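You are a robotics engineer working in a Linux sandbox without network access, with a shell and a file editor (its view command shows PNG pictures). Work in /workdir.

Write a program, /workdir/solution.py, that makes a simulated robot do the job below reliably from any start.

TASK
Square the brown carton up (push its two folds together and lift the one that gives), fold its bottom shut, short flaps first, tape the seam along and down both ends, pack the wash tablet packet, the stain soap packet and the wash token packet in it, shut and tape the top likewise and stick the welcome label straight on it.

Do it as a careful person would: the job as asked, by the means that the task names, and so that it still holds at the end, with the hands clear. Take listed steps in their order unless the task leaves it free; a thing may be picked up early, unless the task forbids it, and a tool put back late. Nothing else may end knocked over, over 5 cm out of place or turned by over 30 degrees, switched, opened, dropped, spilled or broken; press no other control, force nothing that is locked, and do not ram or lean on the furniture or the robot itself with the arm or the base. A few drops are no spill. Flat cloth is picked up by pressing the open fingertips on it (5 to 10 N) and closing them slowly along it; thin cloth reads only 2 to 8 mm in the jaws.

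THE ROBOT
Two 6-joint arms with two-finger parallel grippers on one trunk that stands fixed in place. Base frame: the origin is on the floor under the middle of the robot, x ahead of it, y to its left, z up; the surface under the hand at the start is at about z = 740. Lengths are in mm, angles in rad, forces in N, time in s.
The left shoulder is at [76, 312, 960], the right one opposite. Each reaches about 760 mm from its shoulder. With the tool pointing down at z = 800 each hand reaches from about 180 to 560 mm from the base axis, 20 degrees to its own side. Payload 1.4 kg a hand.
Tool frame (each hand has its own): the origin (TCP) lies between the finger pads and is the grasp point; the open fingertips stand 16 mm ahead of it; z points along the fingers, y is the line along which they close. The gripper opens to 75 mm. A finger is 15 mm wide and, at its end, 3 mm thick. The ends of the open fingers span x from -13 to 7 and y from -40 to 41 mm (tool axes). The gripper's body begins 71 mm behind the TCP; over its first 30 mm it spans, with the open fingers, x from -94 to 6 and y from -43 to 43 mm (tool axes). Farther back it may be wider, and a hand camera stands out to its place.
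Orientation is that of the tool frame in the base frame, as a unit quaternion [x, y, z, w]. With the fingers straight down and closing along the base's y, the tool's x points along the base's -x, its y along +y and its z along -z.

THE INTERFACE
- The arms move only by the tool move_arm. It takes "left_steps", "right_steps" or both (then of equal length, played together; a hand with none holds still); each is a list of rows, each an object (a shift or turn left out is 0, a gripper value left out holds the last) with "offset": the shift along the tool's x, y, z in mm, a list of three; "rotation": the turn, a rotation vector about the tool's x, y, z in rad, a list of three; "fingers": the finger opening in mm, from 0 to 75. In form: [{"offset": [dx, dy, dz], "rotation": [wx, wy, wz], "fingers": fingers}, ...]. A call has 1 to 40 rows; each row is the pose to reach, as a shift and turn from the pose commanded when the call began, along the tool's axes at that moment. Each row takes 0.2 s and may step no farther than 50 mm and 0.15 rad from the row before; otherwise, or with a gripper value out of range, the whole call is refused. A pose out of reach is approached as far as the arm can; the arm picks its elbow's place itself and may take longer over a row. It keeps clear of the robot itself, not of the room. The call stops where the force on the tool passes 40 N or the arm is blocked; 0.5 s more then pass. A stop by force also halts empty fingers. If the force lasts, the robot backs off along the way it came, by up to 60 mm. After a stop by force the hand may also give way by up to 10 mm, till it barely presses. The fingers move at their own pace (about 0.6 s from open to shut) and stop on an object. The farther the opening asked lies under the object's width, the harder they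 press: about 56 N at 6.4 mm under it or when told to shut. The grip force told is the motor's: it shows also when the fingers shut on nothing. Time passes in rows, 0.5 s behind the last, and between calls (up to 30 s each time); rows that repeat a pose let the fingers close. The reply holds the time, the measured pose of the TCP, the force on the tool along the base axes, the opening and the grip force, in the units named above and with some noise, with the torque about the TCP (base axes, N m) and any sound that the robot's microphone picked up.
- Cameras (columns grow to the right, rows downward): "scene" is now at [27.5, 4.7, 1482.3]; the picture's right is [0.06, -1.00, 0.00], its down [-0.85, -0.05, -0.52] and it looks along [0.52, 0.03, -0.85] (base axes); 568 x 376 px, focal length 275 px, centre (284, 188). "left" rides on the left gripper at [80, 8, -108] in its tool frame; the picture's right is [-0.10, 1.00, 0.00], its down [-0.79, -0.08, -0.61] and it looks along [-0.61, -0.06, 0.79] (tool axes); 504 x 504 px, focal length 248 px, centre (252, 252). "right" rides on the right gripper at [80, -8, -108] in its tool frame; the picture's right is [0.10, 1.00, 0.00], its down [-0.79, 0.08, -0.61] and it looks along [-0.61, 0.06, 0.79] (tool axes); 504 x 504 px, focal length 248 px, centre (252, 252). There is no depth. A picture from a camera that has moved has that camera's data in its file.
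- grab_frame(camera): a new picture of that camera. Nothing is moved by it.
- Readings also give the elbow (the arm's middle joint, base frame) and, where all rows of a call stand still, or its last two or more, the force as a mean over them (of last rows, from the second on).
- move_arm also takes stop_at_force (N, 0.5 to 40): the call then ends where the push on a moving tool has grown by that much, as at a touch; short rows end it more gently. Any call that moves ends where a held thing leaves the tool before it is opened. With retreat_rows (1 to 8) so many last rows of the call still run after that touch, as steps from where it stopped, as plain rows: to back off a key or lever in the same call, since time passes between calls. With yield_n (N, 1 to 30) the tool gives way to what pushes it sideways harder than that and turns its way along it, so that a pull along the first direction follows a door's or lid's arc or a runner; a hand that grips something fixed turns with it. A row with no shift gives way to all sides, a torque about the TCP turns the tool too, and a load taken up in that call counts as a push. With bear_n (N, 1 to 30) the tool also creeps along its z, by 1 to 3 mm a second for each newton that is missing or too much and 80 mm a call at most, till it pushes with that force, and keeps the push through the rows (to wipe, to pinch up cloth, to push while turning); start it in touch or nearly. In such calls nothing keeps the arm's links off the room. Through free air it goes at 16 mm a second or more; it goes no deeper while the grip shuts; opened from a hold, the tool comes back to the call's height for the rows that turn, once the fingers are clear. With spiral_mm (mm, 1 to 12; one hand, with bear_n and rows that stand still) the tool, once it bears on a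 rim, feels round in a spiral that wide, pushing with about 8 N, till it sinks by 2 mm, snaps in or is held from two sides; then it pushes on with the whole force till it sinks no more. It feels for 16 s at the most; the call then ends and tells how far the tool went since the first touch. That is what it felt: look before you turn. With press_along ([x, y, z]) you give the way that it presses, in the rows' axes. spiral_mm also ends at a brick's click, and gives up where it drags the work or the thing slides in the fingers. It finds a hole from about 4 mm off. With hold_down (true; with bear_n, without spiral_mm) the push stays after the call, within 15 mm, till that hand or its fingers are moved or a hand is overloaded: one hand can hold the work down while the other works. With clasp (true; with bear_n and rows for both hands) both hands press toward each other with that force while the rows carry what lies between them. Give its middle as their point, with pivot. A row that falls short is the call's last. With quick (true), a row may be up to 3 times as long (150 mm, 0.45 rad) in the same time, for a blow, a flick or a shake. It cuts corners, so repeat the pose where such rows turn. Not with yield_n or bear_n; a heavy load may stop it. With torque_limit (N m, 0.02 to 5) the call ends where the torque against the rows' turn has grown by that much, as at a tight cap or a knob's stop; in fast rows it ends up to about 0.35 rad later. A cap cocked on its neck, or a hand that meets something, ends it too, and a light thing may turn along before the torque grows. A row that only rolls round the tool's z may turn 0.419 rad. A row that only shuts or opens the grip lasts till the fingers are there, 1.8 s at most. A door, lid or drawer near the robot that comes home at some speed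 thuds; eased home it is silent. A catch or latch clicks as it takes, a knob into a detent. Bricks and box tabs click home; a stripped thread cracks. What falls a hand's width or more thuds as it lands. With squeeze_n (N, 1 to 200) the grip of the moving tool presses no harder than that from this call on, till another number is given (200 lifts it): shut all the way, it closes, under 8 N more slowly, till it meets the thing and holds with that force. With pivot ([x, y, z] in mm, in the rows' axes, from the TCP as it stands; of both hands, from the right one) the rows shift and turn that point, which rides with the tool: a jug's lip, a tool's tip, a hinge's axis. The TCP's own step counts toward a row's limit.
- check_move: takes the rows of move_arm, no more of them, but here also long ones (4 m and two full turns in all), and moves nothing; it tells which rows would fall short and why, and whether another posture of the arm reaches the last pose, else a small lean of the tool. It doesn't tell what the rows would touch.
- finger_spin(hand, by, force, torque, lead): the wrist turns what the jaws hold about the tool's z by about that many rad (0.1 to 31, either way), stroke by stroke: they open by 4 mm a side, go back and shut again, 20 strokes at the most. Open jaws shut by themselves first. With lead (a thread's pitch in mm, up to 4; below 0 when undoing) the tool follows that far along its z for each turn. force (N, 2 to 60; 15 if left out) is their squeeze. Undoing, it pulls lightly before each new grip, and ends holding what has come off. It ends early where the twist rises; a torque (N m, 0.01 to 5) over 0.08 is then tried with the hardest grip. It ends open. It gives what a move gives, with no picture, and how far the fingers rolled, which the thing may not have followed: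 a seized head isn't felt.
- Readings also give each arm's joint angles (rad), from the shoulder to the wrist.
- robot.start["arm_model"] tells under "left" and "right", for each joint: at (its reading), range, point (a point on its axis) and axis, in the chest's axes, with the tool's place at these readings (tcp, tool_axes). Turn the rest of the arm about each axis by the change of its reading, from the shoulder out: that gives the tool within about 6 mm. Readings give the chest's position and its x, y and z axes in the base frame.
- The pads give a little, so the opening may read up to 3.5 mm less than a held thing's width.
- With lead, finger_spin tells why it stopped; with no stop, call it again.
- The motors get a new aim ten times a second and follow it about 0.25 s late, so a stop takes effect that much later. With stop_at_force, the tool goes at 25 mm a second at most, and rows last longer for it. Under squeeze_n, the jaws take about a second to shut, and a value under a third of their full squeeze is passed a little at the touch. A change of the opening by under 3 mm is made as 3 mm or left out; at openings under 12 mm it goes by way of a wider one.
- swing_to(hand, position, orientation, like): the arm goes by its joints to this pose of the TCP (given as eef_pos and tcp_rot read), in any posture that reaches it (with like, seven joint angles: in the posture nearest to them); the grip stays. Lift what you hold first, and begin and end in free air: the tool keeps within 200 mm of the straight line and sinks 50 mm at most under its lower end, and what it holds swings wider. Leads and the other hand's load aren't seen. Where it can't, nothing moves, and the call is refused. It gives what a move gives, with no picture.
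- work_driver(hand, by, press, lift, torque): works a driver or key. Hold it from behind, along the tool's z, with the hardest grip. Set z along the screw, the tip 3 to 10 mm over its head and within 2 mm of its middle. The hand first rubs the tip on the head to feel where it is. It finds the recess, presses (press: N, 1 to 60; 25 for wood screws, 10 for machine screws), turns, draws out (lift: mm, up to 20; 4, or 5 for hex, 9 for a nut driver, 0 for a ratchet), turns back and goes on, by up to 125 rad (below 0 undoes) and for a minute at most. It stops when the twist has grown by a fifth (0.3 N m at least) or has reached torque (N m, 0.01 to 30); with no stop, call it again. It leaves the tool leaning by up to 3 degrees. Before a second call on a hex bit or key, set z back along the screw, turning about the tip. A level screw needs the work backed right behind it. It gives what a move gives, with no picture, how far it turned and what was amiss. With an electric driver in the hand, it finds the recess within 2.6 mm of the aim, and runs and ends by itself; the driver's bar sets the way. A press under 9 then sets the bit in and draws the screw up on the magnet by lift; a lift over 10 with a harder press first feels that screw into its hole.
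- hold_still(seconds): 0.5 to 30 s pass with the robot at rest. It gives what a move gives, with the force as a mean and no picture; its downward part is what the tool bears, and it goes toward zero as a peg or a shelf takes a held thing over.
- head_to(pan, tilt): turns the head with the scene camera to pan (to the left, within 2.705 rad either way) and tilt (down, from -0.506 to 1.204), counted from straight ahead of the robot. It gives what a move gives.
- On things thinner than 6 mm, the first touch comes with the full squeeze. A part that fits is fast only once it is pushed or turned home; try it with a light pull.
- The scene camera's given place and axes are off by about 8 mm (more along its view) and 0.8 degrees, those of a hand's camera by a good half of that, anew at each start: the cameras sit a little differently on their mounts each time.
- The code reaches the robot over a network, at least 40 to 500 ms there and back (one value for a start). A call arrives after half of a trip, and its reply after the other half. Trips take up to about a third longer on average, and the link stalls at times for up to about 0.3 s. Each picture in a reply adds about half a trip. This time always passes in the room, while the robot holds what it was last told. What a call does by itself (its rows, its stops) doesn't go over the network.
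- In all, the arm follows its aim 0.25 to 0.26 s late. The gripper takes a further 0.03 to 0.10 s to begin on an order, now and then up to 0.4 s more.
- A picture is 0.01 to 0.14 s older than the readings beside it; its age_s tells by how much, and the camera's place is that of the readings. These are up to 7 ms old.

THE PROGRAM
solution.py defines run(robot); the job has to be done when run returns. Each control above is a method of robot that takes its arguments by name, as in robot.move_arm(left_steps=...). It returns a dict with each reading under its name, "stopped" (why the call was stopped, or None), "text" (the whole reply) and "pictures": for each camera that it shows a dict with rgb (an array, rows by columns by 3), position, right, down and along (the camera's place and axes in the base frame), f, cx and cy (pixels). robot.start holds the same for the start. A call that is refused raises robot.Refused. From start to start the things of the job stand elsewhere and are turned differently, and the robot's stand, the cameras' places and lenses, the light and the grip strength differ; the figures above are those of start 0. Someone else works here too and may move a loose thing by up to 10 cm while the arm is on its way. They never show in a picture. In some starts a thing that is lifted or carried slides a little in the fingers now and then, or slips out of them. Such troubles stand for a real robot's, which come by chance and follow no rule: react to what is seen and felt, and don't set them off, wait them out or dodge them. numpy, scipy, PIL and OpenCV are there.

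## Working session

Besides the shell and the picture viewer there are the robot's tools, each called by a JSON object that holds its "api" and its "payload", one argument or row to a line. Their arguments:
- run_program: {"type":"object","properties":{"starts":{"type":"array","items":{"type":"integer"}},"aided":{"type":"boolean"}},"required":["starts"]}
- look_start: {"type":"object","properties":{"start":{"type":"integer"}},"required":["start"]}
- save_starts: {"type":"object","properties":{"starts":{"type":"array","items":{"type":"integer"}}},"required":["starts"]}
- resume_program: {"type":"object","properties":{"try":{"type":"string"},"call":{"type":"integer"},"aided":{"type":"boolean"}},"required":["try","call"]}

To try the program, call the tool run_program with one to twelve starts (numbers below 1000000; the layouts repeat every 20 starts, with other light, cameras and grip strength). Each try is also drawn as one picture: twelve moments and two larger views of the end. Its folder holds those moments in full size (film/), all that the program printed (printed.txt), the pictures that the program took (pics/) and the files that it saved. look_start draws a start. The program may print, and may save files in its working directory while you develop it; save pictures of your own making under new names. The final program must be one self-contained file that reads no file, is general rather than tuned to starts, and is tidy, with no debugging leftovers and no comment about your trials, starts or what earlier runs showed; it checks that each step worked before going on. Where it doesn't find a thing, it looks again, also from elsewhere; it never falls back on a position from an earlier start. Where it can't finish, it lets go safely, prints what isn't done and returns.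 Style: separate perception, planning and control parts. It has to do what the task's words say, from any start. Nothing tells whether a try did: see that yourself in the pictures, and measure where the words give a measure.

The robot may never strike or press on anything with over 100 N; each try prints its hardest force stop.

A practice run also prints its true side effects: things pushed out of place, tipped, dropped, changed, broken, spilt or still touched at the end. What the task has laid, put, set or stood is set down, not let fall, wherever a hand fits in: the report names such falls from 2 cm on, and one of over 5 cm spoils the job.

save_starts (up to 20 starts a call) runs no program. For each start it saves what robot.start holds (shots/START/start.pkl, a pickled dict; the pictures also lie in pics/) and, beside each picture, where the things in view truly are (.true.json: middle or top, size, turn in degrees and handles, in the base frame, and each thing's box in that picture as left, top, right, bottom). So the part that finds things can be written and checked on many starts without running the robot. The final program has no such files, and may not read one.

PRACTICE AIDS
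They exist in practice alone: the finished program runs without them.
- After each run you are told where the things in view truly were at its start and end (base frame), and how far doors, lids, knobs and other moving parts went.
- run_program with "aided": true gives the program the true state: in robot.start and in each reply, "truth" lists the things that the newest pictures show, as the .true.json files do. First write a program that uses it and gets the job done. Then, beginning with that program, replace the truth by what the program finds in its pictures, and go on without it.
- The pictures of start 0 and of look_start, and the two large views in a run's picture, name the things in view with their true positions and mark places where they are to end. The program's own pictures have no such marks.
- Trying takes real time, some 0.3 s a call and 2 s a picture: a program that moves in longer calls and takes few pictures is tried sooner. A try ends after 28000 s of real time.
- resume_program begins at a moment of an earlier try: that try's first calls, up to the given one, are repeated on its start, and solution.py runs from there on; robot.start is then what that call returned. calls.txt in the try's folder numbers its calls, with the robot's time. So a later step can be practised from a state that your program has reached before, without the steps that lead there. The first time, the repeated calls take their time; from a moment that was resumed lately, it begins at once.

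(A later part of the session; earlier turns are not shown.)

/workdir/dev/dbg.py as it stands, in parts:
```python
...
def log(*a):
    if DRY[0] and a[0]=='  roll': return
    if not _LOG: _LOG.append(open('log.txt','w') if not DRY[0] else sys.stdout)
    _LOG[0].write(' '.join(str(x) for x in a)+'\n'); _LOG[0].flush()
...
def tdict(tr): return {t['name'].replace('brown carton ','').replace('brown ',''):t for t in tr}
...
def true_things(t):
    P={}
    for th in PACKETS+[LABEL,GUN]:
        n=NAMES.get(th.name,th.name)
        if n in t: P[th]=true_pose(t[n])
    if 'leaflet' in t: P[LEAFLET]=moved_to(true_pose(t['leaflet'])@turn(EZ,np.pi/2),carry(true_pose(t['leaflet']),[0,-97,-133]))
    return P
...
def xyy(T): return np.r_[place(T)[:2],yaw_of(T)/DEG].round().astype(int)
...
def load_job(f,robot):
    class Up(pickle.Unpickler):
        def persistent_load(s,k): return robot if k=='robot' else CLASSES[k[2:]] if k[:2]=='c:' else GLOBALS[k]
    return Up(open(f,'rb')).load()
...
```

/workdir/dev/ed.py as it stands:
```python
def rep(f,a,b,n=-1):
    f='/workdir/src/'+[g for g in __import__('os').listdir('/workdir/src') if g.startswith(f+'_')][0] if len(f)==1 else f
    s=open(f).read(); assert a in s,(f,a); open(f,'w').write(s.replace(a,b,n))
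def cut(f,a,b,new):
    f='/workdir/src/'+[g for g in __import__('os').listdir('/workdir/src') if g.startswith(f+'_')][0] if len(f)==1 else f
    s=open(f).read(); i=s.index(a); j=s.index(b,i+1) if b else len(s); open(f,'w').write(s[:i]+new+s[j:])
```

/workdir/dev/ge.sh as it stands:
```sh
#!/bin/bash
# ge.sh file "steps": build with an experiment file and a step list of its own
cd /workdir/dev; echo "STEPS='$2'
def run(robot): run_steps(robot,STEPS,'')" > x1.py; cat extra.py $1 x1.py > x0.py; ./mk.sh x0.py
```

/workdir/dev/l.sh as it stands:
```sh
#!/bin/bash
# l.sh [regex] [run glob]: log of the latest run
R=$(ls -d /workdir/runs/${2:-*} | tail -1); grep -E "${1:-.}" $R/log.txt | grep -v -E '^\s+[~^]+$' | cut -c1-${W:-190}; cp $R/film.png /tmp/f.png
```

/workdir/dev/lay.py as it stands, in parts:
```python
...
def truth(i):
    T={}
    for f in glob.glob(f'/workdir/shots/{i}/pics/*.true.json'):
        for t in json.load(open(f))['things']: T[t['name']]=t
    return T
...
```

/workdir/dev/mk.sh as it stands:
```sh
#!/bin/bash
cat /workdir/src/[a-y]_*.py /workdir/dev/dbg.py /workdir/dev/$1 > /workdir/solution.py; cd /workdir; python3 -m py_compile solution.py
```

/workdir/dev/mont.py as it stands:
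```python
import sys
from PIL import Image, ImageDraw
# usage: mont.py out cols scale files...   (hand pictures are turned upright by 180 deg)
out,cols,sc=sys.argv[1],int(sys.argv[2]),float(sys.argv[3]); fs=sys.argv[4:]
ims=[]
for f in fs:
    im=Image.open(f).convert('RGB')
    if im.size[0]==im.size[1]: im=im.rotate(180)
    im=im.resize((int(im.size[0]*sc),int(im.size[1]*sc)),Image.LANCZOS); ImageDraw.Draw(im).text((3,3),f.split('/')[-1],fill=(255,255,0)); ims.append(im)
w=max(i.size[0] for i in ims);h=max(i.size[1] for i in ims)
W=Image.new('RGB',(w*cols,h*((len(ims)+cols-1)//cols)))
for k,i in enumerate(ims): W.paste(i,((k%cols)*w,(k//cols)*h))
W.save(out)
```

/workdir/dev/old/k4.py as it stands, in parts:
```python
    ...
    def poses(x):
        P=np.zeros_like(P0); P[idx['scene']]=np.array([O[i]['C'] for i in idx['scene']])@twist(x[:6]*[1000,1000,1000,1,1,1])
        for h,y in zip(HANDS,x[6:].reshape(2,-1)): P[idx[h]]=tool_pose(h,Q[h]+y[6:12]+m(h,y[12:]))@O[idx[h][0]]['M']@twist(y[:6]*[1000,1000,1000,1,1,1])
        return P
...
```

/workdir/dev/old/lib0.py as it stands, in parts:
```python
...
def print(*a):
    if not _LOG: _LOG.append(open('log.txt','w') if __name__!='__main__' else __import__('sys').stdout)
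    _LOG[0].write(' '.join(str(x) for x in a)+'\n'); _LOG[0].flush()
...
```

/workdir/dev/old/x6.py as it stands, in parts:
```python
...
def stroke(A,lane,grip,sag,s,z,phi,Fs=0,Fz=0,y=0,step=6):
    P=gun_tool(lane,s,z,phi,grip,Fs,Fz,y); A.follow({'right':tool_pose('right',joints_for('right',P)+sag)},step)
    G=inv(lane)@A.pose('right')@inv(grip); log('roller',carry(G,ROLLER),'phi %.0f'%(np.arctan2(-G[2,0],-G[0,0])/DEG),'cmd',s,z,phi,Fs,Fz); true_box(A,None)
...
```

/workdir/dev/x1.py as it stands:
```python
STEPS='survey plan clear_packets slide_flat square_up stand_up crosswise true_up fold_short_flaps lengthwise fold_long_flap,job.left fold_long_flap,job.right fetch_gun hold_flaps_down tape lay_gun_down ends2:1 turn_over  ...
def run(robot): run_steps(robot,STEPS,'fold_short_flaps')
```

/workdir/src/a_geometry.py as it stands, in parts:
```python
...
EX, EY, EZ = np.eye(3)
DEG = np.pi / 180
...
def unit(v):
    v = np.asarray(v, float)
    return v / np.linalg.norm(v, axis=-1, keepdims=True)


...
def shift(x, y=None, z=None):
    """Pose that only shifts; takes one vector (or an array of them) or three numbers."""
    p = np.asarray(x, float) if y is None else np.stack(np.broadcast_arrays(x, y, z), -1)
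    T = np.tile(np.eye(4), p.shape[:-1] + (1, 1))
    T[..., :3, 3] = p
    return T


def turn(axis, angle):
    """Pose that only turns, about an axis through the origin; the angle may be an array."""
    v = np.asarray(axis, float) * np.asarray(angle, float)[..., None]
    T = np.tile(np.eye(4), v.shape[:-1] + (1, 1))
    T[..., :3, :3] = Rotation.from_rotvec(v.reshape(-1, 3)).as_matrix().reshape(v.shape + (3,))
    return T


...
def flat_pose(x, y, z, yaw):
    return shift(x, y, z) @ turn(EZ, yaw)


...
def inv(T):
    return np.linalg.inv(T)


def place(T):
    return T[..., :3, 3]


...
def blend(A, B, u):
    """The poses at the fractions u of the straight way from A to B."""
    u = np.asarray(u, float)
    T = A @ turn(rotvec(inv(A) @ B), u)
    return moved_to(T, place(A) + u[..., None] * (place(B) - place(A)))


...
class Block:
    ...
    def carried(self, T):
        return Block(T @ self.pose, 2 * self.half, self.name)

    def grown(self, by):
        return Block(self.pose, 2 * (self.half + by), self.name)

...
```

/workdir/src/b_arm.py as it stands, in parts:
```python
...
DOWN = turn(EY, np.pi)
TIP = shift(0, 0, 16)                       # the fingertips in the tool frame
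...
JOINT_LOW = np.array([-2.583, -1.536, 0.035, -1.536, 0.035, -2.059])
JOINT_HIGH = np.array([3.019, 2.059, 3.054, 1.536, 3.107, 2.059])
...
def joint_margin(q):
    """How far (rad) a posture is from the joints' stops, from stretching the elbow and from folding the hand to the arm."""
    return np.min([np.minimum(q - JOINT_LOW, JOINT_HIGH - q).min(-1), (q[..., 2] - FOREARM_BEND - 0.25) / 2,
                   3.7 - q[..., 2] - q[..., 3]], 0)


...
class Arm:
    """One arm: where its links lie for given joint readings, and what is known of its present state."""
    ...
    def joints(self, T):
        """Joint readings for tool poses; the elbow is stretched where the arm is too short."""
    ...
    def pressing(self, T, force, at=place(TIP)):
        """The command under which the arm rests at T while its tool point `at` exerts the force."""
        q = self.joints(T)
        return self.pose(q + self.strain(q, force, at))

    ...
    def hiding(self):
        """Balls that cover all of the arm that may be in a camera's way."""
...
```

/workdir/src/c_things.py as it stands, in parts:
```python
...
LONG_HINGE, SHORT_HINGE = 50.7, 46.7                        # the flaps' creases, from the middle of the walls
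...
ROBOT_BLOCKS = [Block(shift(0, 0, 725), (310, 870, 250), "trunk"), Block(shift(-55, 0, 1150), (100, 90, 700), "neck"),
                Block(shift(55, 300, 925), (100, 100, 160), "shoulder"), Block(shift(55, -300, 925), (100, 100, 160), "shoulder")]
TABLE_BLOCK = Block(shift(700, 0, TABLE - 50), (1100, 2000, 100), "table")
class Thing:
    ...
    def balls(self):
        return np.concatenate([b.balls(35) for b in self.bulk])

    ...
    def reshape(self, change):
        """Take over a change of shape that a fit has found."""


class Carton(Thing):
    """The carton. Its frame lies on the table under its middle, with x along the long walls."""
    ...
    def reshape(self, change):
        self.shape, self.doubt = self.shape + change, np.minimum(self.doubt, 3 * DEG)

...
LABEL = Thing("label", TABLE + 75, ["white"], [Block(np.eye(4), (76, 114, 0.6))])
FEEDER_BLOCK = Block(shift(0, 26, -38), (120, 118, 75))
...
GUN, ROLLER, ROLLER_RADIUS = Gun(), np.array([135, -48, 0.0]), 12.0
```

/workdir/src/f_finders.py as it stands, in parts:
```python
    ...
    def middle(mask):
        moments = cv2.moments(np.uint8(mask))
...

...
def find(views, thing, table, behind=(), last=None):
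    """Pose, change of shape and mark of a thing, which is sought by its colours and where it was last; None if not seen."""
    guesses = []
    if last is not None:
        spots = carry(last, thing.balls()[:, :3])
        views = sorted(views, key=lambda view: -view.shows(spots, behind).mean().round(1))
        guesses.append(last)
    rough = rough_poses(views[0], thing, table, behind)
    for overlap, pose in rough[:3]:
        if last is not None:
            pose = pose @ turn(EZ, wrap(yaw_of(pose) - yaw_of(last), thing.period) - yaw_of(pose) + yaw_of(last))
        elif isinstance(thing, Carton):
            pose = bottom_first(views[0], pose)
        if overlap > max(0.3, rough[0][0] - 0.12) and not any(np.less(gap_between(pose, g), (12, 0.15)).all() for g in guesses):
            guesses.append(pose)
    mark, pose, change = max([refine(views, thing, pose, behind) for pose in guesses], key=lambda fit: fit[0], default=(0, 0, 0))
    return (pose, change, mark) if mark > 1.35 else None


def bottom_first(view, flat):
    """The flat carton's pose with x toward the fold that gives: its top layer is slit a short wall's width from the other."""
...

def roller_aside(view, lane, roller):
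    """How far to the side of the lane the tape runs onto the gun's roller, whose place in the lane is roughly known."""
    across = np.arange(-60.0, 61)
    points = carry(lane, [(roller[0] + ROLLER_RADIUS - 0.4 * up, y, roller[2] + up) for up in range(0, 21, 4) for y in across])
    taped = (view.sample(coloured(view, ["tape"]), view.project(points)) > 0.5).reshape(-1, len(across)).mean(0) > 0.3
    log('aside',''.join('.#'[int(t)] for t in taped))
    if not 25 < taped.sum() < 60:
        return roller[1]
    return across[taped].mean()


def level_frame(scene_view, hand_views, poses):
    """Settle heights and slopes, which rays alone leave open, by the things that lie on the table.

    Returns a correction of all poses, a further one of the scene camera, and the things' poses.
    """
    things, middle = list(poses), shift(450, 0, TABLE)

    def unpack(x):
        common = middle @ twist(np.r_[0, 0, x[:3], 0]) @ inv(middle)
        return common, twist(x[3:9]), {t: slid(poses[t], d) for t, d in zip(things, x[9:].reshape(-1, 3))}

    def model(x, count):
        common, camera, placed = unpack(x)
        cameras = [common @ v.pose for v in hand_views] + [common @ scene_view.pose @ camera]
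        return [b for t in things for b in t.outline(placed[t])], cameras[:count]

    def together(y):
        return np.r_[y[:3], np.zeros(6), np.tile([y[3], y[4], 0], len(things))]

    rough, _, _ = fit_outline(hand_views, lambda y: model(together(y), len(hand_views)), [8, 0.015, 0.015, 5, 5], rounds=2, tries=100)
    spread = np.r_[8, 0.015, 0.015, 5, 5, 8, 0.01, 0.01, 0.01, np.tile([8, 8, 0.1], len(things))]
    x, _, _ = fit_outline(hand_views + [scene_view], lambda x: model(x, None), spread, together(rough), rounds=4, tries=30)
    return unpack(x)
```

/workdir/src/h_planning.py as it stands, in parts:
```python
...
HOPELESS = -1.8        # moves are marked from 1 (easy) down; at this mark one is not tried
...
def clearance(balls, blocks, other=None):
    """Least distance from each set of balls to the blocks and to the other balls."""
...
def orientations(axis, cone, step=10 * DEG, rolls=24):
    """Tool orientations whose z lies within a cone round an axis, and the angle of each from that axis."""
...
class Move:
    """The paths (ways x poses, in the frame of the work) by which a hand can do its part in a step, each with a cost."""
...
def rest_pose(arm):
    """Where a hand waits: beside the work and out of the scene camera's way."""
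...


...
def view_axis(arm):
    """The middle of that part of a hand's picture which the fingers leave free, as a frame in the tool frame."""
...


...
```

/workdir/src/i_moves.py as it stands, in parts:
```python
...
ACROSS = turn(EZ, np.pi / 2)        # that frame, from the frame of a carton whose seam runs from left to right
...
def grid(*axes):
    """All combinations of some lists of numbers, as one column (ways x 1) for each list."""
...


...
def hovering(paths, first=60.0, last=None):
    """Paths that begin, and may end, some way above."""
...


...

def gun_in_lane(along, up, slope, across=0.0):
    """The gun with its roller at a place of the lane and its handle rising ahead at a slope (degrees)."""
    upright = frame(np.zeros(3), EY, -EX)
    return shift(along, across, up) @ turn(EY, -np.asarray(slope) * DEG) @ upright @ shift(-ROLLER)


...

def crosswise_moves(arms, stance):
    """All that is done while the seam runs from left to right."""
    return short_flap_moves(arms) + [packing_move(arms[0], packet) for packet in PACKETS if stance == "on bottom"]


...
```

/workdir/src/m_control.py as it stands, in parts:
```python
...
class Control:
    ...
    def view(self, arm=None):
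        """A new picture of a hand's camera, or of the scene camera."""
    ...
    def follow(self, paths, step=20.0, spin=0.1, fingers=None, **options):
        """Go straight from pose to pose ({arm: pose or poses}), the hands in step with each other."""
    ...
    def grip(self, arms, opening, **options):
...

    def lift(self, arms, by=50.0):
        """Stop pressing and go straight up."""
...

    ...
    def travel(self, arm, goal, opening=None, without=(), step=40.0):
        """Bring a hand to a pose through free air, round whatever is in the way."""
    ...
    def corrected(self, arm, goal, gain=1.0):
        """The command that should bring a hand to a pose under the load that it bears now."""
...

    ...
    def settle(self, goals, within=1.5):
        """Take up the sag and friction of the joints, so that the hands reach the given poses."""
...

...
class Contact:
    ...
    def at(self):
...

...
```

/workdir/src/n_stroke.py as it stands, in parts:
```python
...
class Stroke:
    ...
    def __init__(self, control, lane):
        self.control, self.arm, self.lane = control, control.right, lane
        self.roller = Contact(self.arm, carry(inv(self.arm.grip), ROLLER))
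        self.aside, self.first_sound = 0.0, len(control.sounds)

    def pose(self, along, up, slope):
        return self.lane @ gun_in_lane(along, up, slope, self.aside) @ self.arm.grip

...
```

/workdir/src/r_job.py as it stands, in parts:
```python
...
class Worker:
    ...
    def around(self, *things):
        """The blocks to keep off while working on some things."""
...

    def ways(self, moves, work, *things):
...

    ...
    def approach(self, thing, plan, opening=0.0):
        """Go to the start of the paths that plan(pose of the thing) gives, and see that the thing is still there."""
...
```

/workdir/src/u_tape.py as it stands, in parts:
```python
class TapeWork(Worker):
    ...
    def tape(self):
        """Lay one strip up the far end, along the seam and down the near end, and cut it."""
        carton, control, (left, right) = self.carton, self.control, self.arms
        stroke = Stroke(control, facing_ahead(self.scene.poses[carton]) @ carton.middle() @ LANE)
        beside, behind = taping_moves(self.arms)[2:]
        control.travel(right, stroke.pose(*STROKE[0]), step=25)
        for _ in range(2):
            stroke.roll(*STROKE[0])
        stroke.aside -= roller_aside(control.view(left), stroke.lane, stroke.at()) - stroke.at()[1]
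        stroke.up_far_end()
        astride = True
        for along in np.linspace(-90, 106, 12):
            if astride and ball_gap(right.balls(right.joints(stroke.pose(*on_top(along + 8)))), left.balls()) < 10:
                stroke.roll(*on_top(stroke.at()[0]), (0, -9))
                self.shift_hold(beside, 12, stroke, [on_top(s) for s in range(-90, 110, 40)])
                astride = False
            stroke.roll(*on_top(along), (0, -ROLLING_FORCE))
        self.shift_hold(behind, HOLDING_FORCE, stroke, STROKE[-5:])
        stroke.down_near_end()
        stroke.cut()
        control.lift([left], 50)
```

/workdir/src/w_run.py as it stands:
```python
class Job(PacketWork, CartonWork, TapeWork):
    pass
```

View /tmp/a.png

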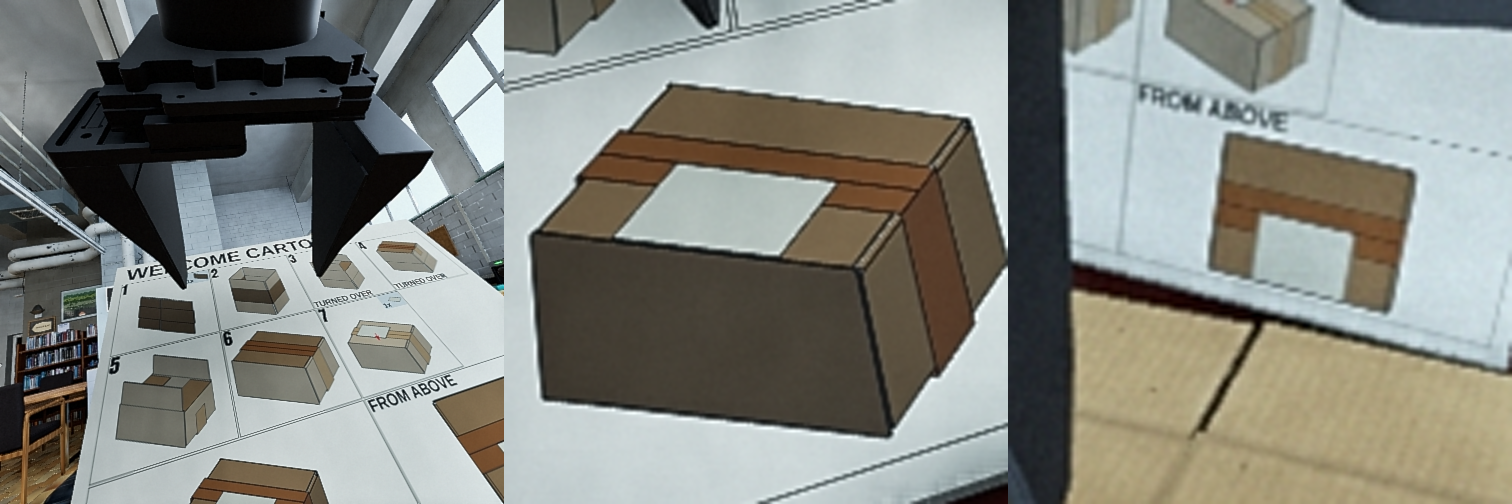

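```bash
cd /workdir/dev; cat lay.py | head -30; cat > k2.py <<'E'
from base import *
import lay
R=Arm('right'); L=Arm('left')
for st in (11,6,3,5,16,1,19,2,12,15,8,13,17,10):
    t=tdict(lay.truth(st).values()); P=true_things(t); lab=P[LABEL]
    blocks=[FEEDER_BLOCK.carried(lab)]+[b.grown(8) for b in ROBOT_BLOCKS]+[TABLE_BLOCK]+(GUN.blocks(P[GUN]) if GUN in P else [])+Carton('on bottom',90,90).blocks(flat_pose(390,25,740,-.4))
    out=[]
    for az in (-90,-60,-30,0,30,60,90):
        best=None
        for tilt in range(0,91,5):
            for roll in (90,-90):
                # label frame: y to the back; hand points along y turned by az
                T=shift(-30*np.sin(az*DEG)*-1,-57+12,0)@turn(EZ,np.pi/2+az*DEG)@turn(EY,-(90-tilt)*DEG)@DOWN@turn(EZ,roll*DEG)@inv(TIP)
                m=Move(R,np.array([[T@shift(0,0,-35),T]]),0.,24,room=8)
                if m.best(lab,blocks)[0]>0.2: best=(tilt,roll); break
            if best: break
        out.append('%2d%s'%(best[0],'+' if best[1]>0 else '-') if best else ' - ')
    print('%2d'%st,xyy(lab),'gun',xyy(P[GUN]) if GUN in P else None,' '.join(out))
E
python3 k2.py
```

```text
import json,glob,pickle,numpy as np,cv2
def truth(i):
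    T={}
    for f in glob.glob(f'/workdir/shots/{i}/pics/*.true.json'):
        for t in json.load(open(f))['things']: T[t['name']]=t
    return T
if __name__=='__main__':
  tiles=[]
  for i in range(20):
    s=pickle.load(open(f'/workdir/shots/{i}/start.pkl','rb')); P=s['pictures']['scene']
    k=4.; W,H=int(1500/k),int(900/k)
    Y,X=np.meshgrid(750-np.arange(W)*k,1000-np.arange(H)*k)
    D=np.dstack([X,Y,X*0+742])-P['position']; z=D@P['along']
    u=(D@P['right'])/z*P['f']+P['cx']; v=(D@P['down'])/z*P['f']+P['cy']
    im=cv2.remap(np.ascontiguousarray(P['rgb'][...,::-1]),u.astype('f4'),v.astype('f4'),cv2.INTER_LINEAR)
    px=lambda p:(int((750-p[1])/k),int((1000-p[0])/k))
    for n,t in truth(i).items():
        if 'size' not in t or 'centre' not in t: continue
        a=np.radians(t['yaw']); ex=np.array([np.cos(a),np.sin(a)]); ey=np.array([-ex[1],ex[0]]); c=np.array(t['centre'][:2]); sx,sy=t['size'][:2]
        if n=='brown carton': c=c+75*ex; sx,sy=370,250
        cv2.polylines(im,[np.array([px(c+ex*sx/2*a+ey*sy/2*b) for a,b in[(1,1),(1,-1),(-1,-1),(-1,1)]])],True,(0,255,255),1)
    cv2.drawMarker(im,px([400,0]),(0,255,0),0,10); cv2.putText(im,str(i),(5,20),0,0.7,(255,0,255),2)
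    tiles.append(im)
  cv2.imwrite('/tmp/a.png',np.vstack([np.hstack(tiles[r*4:r*4+4]) for r in range(5)]))
11 [ 376 -319  -84] gun None 75- 40- 40- 50+ 30+ 40+ 75+
 6 [ 402 -262 -114] gun None 75- 50- 30- 20- 50+ 40+ 75+
 3 [ 426 -238  -89] gun [ 397 -412  -12] 75- 45- 10- 40- 20+ 40+ 75+
 5 [ 440 -285  -90] gun None 75- 40- 15- 40+ 15+ 40+ 75+
16 [ 452 -306  -97] gun None 75- 40- 10- 35- 20+ 40+ 75+
 1 [ 464 -340  -85] gun None 75- 40- 20- 25+ 10+ 40+ 75+
19 [ 490 -211 -100] gun None 80- 60- 65- 15- 25+ 40+ 75+
 2 [ 516 -228  -92] gun None 80- 45- 60- 20- 20+ 40+ 75+
12 [ 547 -224  -82] gun None 80- 45- 10- 20- 10+ 40+ 80+
15 [ 540 -385  -90] gun None 75- 40- 15- 20+  5+ 40+ 90+
 8 [ 590 -235  -90] gun None  -  50- 30- 15- 10+ 40+  - 
13 [ 617 -336  -84] gun None  -   5+ 10- 15+  0+  -   - 
17 [ 607 -177  -66] gun None  -  40- 30+ 15+  0+  -   - 
10 [ 590 -385  -90] gun None  -   5+ 10- 15+  5+  -   - 
```

```bash
cd /workdir/dev; ls ../runs/07[0-9]*/ck_* | sed 's/.*runs.//' | tr '\n' ' '; grep -h RESUMED ../runs/07[0-9]*/log.txt | sed 's/.*runs.//' | tr '\n' ' '; tail -3 ../runs/072_start12/calls.txt | cut -c1-200; cat last.sh
```

```text
070_start12/ck_turn_over_383.pkl 071_start12/ck_crosswise:2_398.pkl 071_start12/ck_pack,SOAP_441.pkl 071_start12/ck_pack,TABLETS_421.pkl 071_start12/ck_pack,TOKENS_461.pkl 072_start12/ck_ends:2_638.pkl 072_start12/ck_fetch_gun:2_565.pkl 072_start12/ck_fold_long_flap,job.left:2_524.pkl 072_start12/ck_fold_long_flap,job.right:2_552.pkl 072_start12/ck_fold_short_flaps:2_483.pkl 072_start12/ck_hold_flaps_down:2_576.pkl 072_start12/ck_lay_gun_down:2_632.pkl 072_start12/ck_lengthwise:2_498.pkl 072_start12/ck_tape:2_615.pkl 073_start12/ck_ends2_647.pkl 076_start12/ck_exp_636.pkl 078_start12/ck_exp_288.pkl 067_start12/ck_ends_332.pkl 070_start12/ck_turn_over_383.pkl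 071_start12/ck_pack,TOKENS_461.pkl 072_start12/ck_ends:2_638.pkl 072_start12/ck_tape:2_615.pkl 072_start12/ck_tape:2_615.pkl 072_start12/ck_tape:2_615.pkl 072_start12/ck_hold_flaps_down:2_576.pkl 067_start12/ck_hold_flaps_down_272.pkl 072_start12/ck_hold_flaps_down:2_576.pkl 636 1093.1 s move_arm
637 1093.2 s grab_frame
638 1094.3 s hold_still
#!/bin/bash
# last.sh "left:-1 scene:-2 ..." [cols] [scale]: montage of pictures of the latest run
R=$(ls -d /workdir/runs/* | tail -1); F=""
for s in $1; do c=${s%%:*}; i=${s##*:}; F="$F $(python3 -c "import glob;f=sorted(glob.glob('$R/pics/*_$c.png'),key=lambda s:int(s.split('/')[-1].split('_')[0]));print(f[$i])")"; done
python3 /workdir/dev/mont.py /tmp/a.png ${2:-3} ${3:-1} $F
```

```bash
cd /workdir/dev; python3 - <<'E'
from ed import *
rep('f','''        elif isinstance(thing, Carton):
            pose = bottom_first(views[0], pose)
''','''        elif isinstance(thing, Carton):
            pose = bottom_first(views[0], pose)
        elif thing is LABEL and pose[0, 1] < 0:
            pose = pose @ turn(EZ, np.pi)
''')
cut('f','def roller_aside','def level_frame','')
rep('u','''        stroke.aside -= roller_aside(control.view(left), stroke.lane, stroke.at()) - stroke.at()[1]
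''','')
rep('n','''        self.aside, self.first_sound = 0.0, len(control.sounds)''','''        self.first_sound = len(control.sounds)''')
rep('n','gun_in_lane(along, up, slope, self.aside)','gun_in_lane(along, up, slope)')
rep('i','def gun_in_lane(along, up, slope, across=0.0):','def gun_in_lane(along, up, slope):')
rep('i','shift(along, across, up)','shift(along, 0, up)')
rep('i','''def crosswise_moves(''','''BITE = 14.0         # how much of the label's end goes between the fingers


def label_pinch(y, z, slope, roll):
    """The tool in the label's frame: it points along the label, down at a slope (degrees), with one finger over the other."""
    return shift(0, y, z) @ ACROSS @ turn(EY, (slope - 90) * DEG) @ DOWN @ turn(EZ, roll * DEG) @ inv(TIP)


def peeling_move(arm):
    """Pinch the end of the label that hangs over its feeder, and draw the label off."""
    slope, roll = grid(np.arange(30, 61, 5), [90, -90])
    pinch = label_pinch(BITE - LABEL.size[1] / 2, 0, slope, roll)
    paths = np.concatenate([pinch @ shift(0, 0, -45), pinch, shift(0, [-5, -20], [50, 140]) @ pinch], 1)
    return Move(arm, paths, (slope[:, 0] - 30) / 80, 34, room=8)


def crosswise_moves(''')
E
cat > e1.py <<'E'
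def lab(job):
    for k,t in job.control.robot.recent.items():
        if 'welcome' in k: log('   L',{a:b for a,b in t.items() if a not in('name','box')})
def see(job,*arms):
    job.control.view()
    for a in arms: job.control.view(a)
    lab(job)
def look_at(job,arm,t,d,dist=250):
    t=np.array(t,float); d=unit(d)
    q=np.random.default_rng(1).uniform(JOINT_LOW+.15,JOINT_HIGH-.15,(150000,6)); q[:,0]=np.random.default_rng(2).uniform(-1,1.5,len(q)); q=q[joint_margin(q)>.12]
    E=arm.pose(q)@view_axis(arm); s=t-place(E); r=np.linalg.norm(s,axis=1); s=unit(s)
    c=np.arccos(np.clip(-s@d,-1,1))+np.abs(r-dist)/400+3*np.maximum(0,np.arccos((s*E[:,:3,2]).sum(1))-.3)
    o=np.argsort(c)[:600]; o=o[clearance(arm.balls(q[o]),job.scene.blocks(),arm.other.hiding())>45]
    job.control.travel(arm,arm.pose(q[o[0]]))
def peel(job):
    c,R,L=job.control,job.right,job.left
    if job.scene.poses[LABEL][0,1]<0: job.scene.poses[LABEL]=job.scene.poses[LABEL]@turn(EZ,np.pi)
    look_at(job,L,place(job.scene.poses[LABEL])+[-50,0,40],[0,1,.6],300)
    p=job.approach(LABEL,lambda pose:job.ways([peeling_move(R)],pose,LABEL),34)[R]
    c.settle({R:p[0]}); c.follow({R:p[1]},8); c.settle({R:p[1]}); see(job,R,L)
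    c.grip([R],0,squeeze_n=200); see(job,R,L)
    for T in np.r_[blend(p[1],p[2],[.4,1]),blend(p[2],p[3],[.5,1])]:
        c.follow({R:T},8); see(job,R,L)
    job.lp=p
E
./ge.sh e1.py "ends:2 peel"
```

```text
(no output)
```

{"api": "resume_program", "payload": {
  "try": "072_start12",
  "call": 638,
  "aided": true
}}

```text
start 12: the program ran to its end; ended at 1117 s after 33 calls; force stops 0; side effects: wc label is still touched; picture: runs/086_start12/film.png
truly, at the start (base frame, mm): brown carton middle [425.0, 180.0, 742.0], turned -101.0 degrees; wash tablet packet middle [461.0, 400.0, 758.0], turned -92.0 degrees; brown carton inside top [381.0, 189.0, 818.0], turned -101.0 degrees; stain soap packet middle [345.0, 424.0, 755.0], turned 143.0 degrees; wash token packet middle [207.0, 299.0, 755.0], turned 116.0 degrees; welcome label middle [547.0, -224.0, 815.0], turned -82.0 degrees; brown carton back bottom flap middle [308.0, 50.0, 751.0], turned to 0.0 degrees (shut 90.0, open 0.0); brown carton left bottom flap middle [348.0, 231.0, 748.0], turned to 0.0 degrees (shut 90.0, open 0.0); brown carton back wall middle [395.0, 33.0, 751.0], turned to 178.0 degrees (shut 90.0, open 0.0); brown carton front bottom flap middle [338.0, 197.0, 742.0], turned to 0.0 degrees (shut 90.0, open 0.0); brown carton left wall middle [432.0, 214.0, 748.0], turned to 2.0 degrees (shut 90.0, open 0.0); brown carton back top flap middle [482.0, 15.0, 751.0], turned to 0.0 degrees (shut 90.0, open 0.0); brown carton left top flap middle [515.0, 197.0, 748.0], turned to 0.0 degrees (shut 90.0, open 0.0); brown carton front top flap middle [512.0, 162.0, 742.0], turned to 0.0 degrees (shut 90.0, open 0.0); leaflet middle [676.0, 176.0, 873.0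], turned -105.0 degrees
truly, at the end (base frame, mm): brown carton middle [446.0, 40.0, 792.0], turned -42.0 degrees; welcome label middle [511.0, -227.0, 920.0], turned -81.0 degrees; brown carton right top flap middle [450.0, -69.0, 839.0], turned to 90.0 degrees (shut 90.0, open 0.0); brown carton front top flap middle [420.0, 12.0, 843.0], turned to 90.3 degrees (shut 90.0, open 0.0); brown carton back top flap middle [372.0, -49.0, 843.0], turned to 90.3 degrees (shut 90.0, open 0.0); brown carton right wall middle [479.0, -94.0, 792.0], turned to 88.2 degrees (shut 90.0, open 0.0); brown carton left top flap middle [342.0, 32.0, 839.0], turned to 90.0 degrees (shut 90.0, open 0.0); label feeder middle [573.0, -220.0, 777.0], turned -82.0 degrees; brown carton back wall middle [346.0, -77.0, 792.0], turned to 91.8 degrees (shut 90.0, open 0.0); red tape gun middle [435.0, -409.0, 769.0], turned 53.0 degrees; brown carton left wall middle [313.0, 56.0, 792.0], turned to 88.2 degrees (shut 90.0, open 0.0); leaflet middle [676.0, 176.0, 873.0], turned -105.0 degrees
truly, parts that move: brown carton back bottom flap turns from 90 (shut) to 0 (open) degrees: 0 at the start, 0 to 0 on the way, 0 at the end; brown carton left bottom flap turns from 90 (shut) to 0 (open) degrees: 0 at the start, 0 to 0 on the way, 0 at the end; brown carton back wall turns from 90 (shut) to 0 (open) degrees: 178 at the start, 91.8 to 178 on the way, 91.8 at the end; brown carton front bottom flap turns from 90 (shut) to 0 (open) degrees: 0 at the start, 0 to 0 on the way, 0 at the end; brown carton left wall turns from 90 (shut) to 0 (open) degrees: 2 at the start, 2 to 88.2 on the way, 88.2 at the end; brown carton back top flap turns from 90 (shut) to 0 (open) degrees: 0 at the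 start, 0 to 90.3 on the way, 90.3 at the end; brown carton left top flap turns from 90 (shut) to 0 (open) degrees: 0 at the start, 0 to 90 on the way, 90 at the end; brown carton front top flap turns from 90 (shut) to 0 (open) degrees: 0 at the start, 0 to 90.3 on the way, 90.3 at the end
```

```bash
cd /workdir/dev; W=220 ./l.sh | grep -v 'box \[' | head -50
```

```text
time 1094.3 [(0, 1094.3, np.float64(0.6)), (279, 1109.3, np.float64(403.1)), (296, 1081.7, np.float64(431.4))]
RESUMED /workdir/runs/072_start12/ck_ends:2_638.pkl
STEP peel
   #639 t1097 l [474 -82 967] lag [-2  2 -1] F [-5  2 -2] w 0.0 m0.40
   #640 t1100 r [ 466 -233  841] lag [ 1 -3  1] F [ 1 -1  0] w 33.9 m0.45
SEE #642 label 1.89 [ 541 -220  -81] err [-6.1  3.8  1. ]
   #643 t1102 r [ 462 -233  841] lag [ 0 -1 -1] F [1 0 0] w 33.9 m0.42
   #644 t1103 r [ 497 -229  815] lag [-2 -2  0] F [-2  0  0] w 33.9 m0.55
   #645 t1104 r [ 500 -226  816] lag [ 0 -1  1] F [0 0 0] w 33.9 m0.55
   #646 t1105 r [ 499 -226  815] lag [1 1 1] F [-1  0  2] w 33.9 m0.55
   #647 t1106 r [ 499 -228  816] lag [2 0 2] F [-1  0  3] w 33.9 m0.54
   L {'centre': [547.0, -224.0, 815.0], 'size': [76.0, 114.0, 0.0], 'yaw': -82.0, 'tilt': 0, 'foot_top_z': [814.0, 816.0]}
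   #651 t1107 r [ 503 -226  826] lag [ 6  2 12] F [-3  0  3] w 0.0 m0.54
   L {'centre': [550.0, -224.0, 825.0], 'size': [76.0, 114.0, 0.0], 'yaw': -81.0, 'tilt': 0, 'foot_top_z': [815.0, 835.0]}
   #655 t1109 r [ 497 -226  835] lag [1 1 0] F [ 3  0 -2] w 0.0 m0.54
   L {'centre': [542.0, -224.0, 830.0], 'size': [76.0, 114.0, 0.0], 'yaw': -81.0, 'tilt': 11, 'foot_top_z': [815.0, 845.0]}
   #659 t1111 r [ 492 -227  862] lag [-1  0 -3] F [ 0  0 -1] w 0.0 m0.54
   L {'centre': [534.0, -225.0, 843.0], 'size': [76.0, 114.0, 0.0], 'yaw': -82.0, 'tilt': 30, 'foot_top_z': [815.0, 871.0]}
   #663 t1113 r [ 486 -227  908] lag [ 0  2 -2] F [ 0  0 -1] w 0.0 m0.54
   L {'centre': [519.0, -227.0, 876.0], 'size': [76.0, 114.0, 0.0], 'yaw': -82.0, 'tilt': 47, 'foot_top_z': [836.0, 916.0]}
   #667 t1115 r [ 478 -229  952] lag [-1  1 -3] F [ 0  0 -1] w 0.0 m0.55
   L {'centre': [511.0, -227.0, 920.0], 'size': [76.0, 114.0, 0.0], 'yaw': -81.0, 'tilt': 47, 'foot_top_z': [880.0, 960.0]}
CK peel 671
   cpu 1
```

```bash
cd /workdir/dev; ./last.sh "right:1 right:2 right:4 right:-1 left:0 left:1 left:3 left:-1" 4 0.8
```

```text
(no output)
```

View /tmp/a.png

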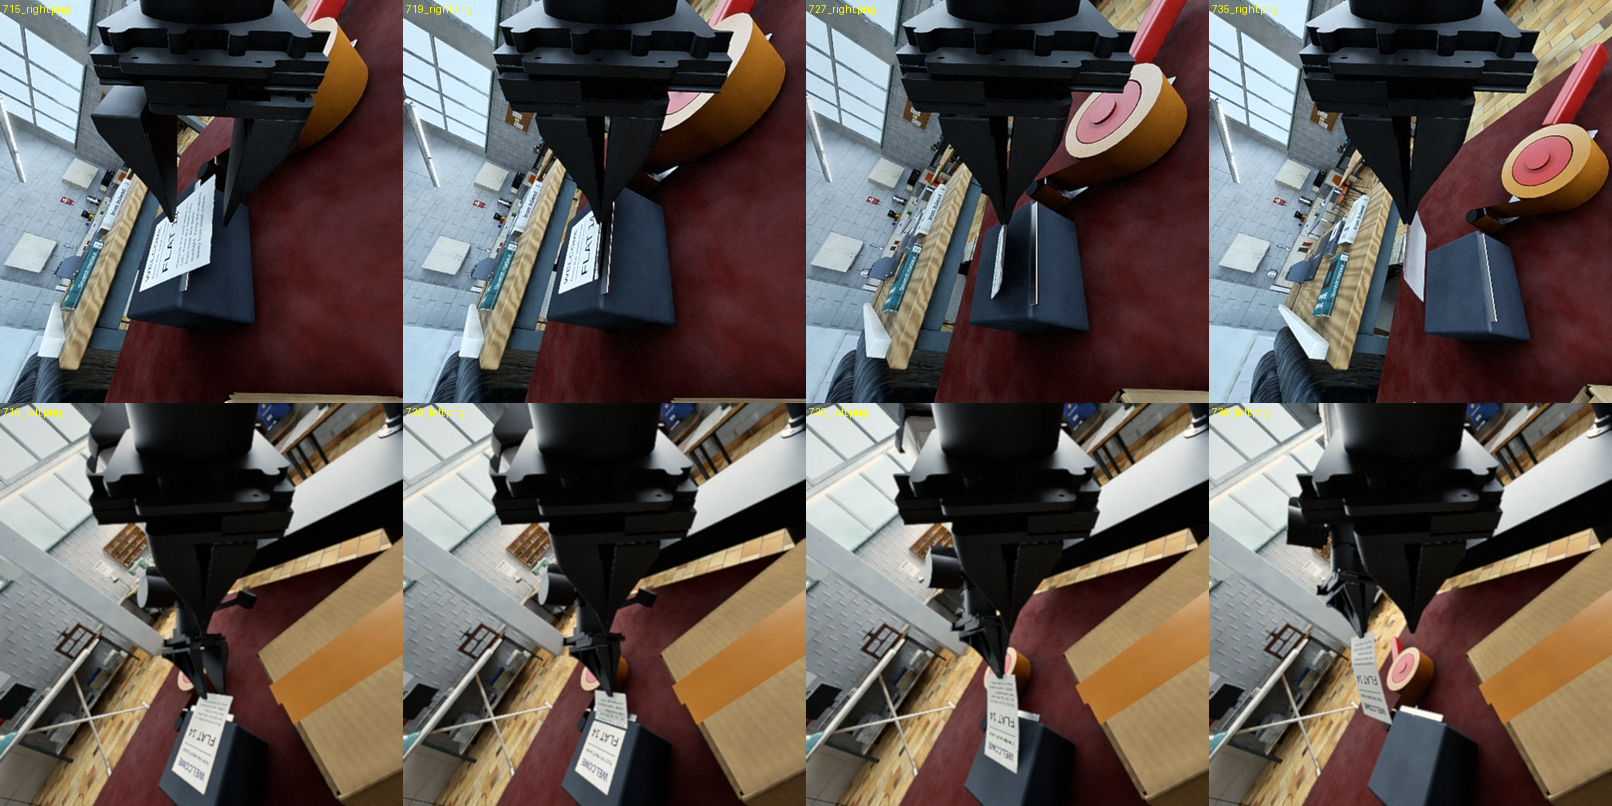

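```bash
cd /workdir/dev; python3 - <<'E'
from ed import *
cut('i','BITE = 14.0 ','def crosswise_moves','''BITE, DROOP = 13.0, 14.0        # how much of the label goes between the fingers, and by how many degrees the rest hangs down
ROLLS = (90, -90)


def label_pinch(y, z, slope, roll):
    """The tool in the label's frame: it points along the label, down at a slope (degrees), with one finger over the other."""
    return shift(0, y, z) @ ACROSS @ turn(EY, (slope - 90) * DEG) @ DOWN @ turn(EZ, roll * DEG) @ inv(TIP)


def peeling_move(arm, roll):
    """Pinch the end of the label that hangs over its feeder, and draw the label off."""
    slope, = grid(np.arange(30, 61, 5))
    pinch = label_pinch(BITE - LABEL.size[1] / 2, 0, slope, roll)
    paths = np.concatenate([pinch @ shift(0, 0, -45), pinch, shift(0, [-5, -20], [50, 140]) @ pinch], 1)
    return Move(arm, paths, (slope[:, 0] - 30) / 80, 34, room=8)


# Where the label may go, in the carton's own frame: along the seam, on one half of the top.
LABEL_SPOTS = np.array([turn(EZ, end) @ shift(0, side * 33, LONG_HINGE + 2) @ inv(ACROSS) for end in (0, np.pi) for side in (1, -1)])


def laying_move(arm, roll):
    """Set the label's free end down and swing the hand round that end until all of it lies; then draw the finger from under it."""
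    slope, = grid([33, 40, 48])
    free, angle = LABEL.size[1] - BITE, ((slope + DROOP) * np.array([1, 1, 0.75, 0.5, 0.25, 0, 0, 0])) * DEG
    y, z = LABEL.size[1] / 2 - free * np.cos(angle) - [0, 0, 0, 1, 2, 3, 30, 45], free * np.sin(angle) + [30, 2, 2, 3, 4, 5, 16, 60]
    return Move(arm, label_pinch(y, z, slope, roll), (slope[:, 0] - 33) / 60, 12, room=2)


def dabbing_move(arm, spots):
    """Press shut fingers on some spots of the label."""
    hands, tilts = orientations(-EZ, 40 * DEG, rolls=12)
    return Move(arm, hovering(shift(np.array(spots, float)) @ hands[:, None] @ inv(TIP), 45, 45), tilts / 2, room=10)


''')
E
cat > ../src/v_label.py <<'E'
class LabelWork(Worker):
    """Putting the label on the shut carton."""

    def label_plan(self, pose):
        """Mark, roll of the hand and spot for the label with which it is easiest to label the carton at a pose."""
        carton, arm, plans = self.carton, self.right, []
        for roll in ROLLS:
            peeling = self.mark([peeling_move(arm, roll)], self.scene.poses[LABEL], LABEL)
            for k, spot in enumerate(pose @ carton.middle() @ LABEL_SPOTS):
                mark, way = laying_move(arm, roll).best(spot, self.around(carton), None, HOPELESS)
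                if mark > HOPELESS:
                    held = arm.balls(arm.joints(spot @ laying_move(arm, roll).paths[way, 5]))
                    pinning = dabbing_move(self.left, [(0, -10, 0)]).best(spot, self.around(carton), held, HOPELESS)[0]
                    plans.append((min(peeling, mark, pinning), roll, k))
                    log('  lp',roll,k,np.round([peeling,mark,pinning],2).tolist())
        return max(plans, default=(HOPELESS, 0, 0))

    def peel_label(self, roll):
        control, arm = self.control, self.right
        path = self.approach(LABEL, lambda pose: self.ways([peeling_move(arm, roll)], pose, LABEL), 34)[arm]
        control.settle({arm: path[0]})
        control.follow({arm: path[1]}, 8)
        control.settle({arm: path[1]})
        control.grip([arm], 0, squeeze_n=200)
        control.follow({arm: path[2:]}, 8)

    def lay_label(self, roll, k):
        carton, control, (left, right) = self.carton, self.control, self.arms
        path = self.approach(carton, lambda pose: self.ways([laying_move(right, roll)], pose @ carton.middle() @ LABEL_SPOTS[k], carton), None)[right]
        spot = self.scene.poses[carton] @ carton.middle() @ LABEL_SPOTS[k]
        log('spot',xyy(spot),spot[2,3])
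        control.settle({right: path[0]})
        see(self,right,left)
        control.follow({right: self.control.corrected(right, path[1])}, 6)
        see(self,right,left)
        control.follow({right: path[2:6]}, 5)
        see(self,right,left)
        pin = dabbing_move(left, [(0, 35, 0), (0, 12, 0), (0, -10, 0)]).path(spot, self.around(carton), right.balls())
        control.travel(left, pin[0], 0)
        control.follow({left: dabs(left, pin[1:-1], 7)[:-1]}, 14)
        see(self,right,left)
        control.follow({right: shift(0, 0, 5) @ path[5]}, 3, fingers={right: (0, 12)})
        control.follow({right: path[6:]}, 5)
        see(self,right,left)
        control.lift([left], 45)
        control.travel(right, rest_pose(right))
        self.spot = spot

    def smooth_label(self, spot):
        """Press the whole label down, from its middle outward."""
        arm, control = self.left, self.control
        spots = [(x, y, 0) for x in (0, -26, 26) for y in np.linspace(49, -49, 7)]
        path = dabbing_move(arm, spots).path(spot, self.around(self.carton), arm.other.balls())
        control.travel(arm, path[0], 0)
        see(self,arm)
        control.follow({arm: np.r_[dabs(arm, path[1:-1], 7), path[-1:]]}, 14)
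        see(self,arm)


def dabs(arm, poses, force):
    """Commands that press the fingertips down at one pose after the other."""
    above, pressed = shift(0, 0, 12) @ poses, arm.pressing(poses, -force * EZ)
    return np.stack([above, above, pressed, pressed, pressed, above], 1).reshape(-1, 4, 4)


E
sed -i 's/class Job(PacketWork, CartonWork, TapeWork)/class Job(PacketWork, CartonWork, TapeWork, LabelWork)/' ../src/w_run.py
cat > k2.py <<'E'
from base import *
job=load_job('/workdir/runs/086_start12/ck_peel_671.pkl',None)[0]
P=job.scene.poses[job.carton]; print(xyy(P)); t=time.time(); print(job.label_plan(P)); print(time.time()-t)
for x,y,yaw in ((380,0,-90),(380,0,-70),(380,0,0),(380,0,30),(380,0,60),(380,20,-23)):
    print(x,y,yaw); print(job.label_plan(flat_pose(x,y,740,yaw*DEG)))
E
python3 k2.py
```

```text
[383 -11 137]
(-1.8, 0, 0)
0.023086071014404297
380 0 -90
  lp 90 2 [0.94, 1.0, 1.0]
  lp 90 3 [0.94, 1.0, 0.95]
(np.float64(0.9375), 90, 3)
380 0 -70
  lp 90 2 [0.94, 0.67, 1.0]
(np.float64(0.6662585113881645), 90, 2)
380 0 0
  lp -90 0 [-0.49, 1.0, 1.0]
  lp -90 1 [-0.49, 1.0, 1.0]
(np.float64(-0.4852374005810587), -90, 1)
380 0 30
  lp 90 0 [0.94, 0.8, 1.0]
  lp 90 1 [0.94, 0.88, 0.91]
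  lp -90 0 [-0.49, 1.0, 1.0]
  lp -90 1 [-0.49, 0.98, 1.0]
(np.float64(0.8808109222593183), 90, 1)
380 0 60
  lp 90 0 [0.94, 1.0, 1.0]
  lp 90 1 [0.94, 1.0, 0.93]
  lp -90 0 [-0.49, 0.85, 1.0]
  lp -90 1 [-0.49, 0.5, 0.93]
(np.float64(0.9375), 90, 0)
380 20 -23
  lp -90 1 [-0.49, 0.7, 1.0]
(np.float64(-0.4852374005810587), -90, 1)
```

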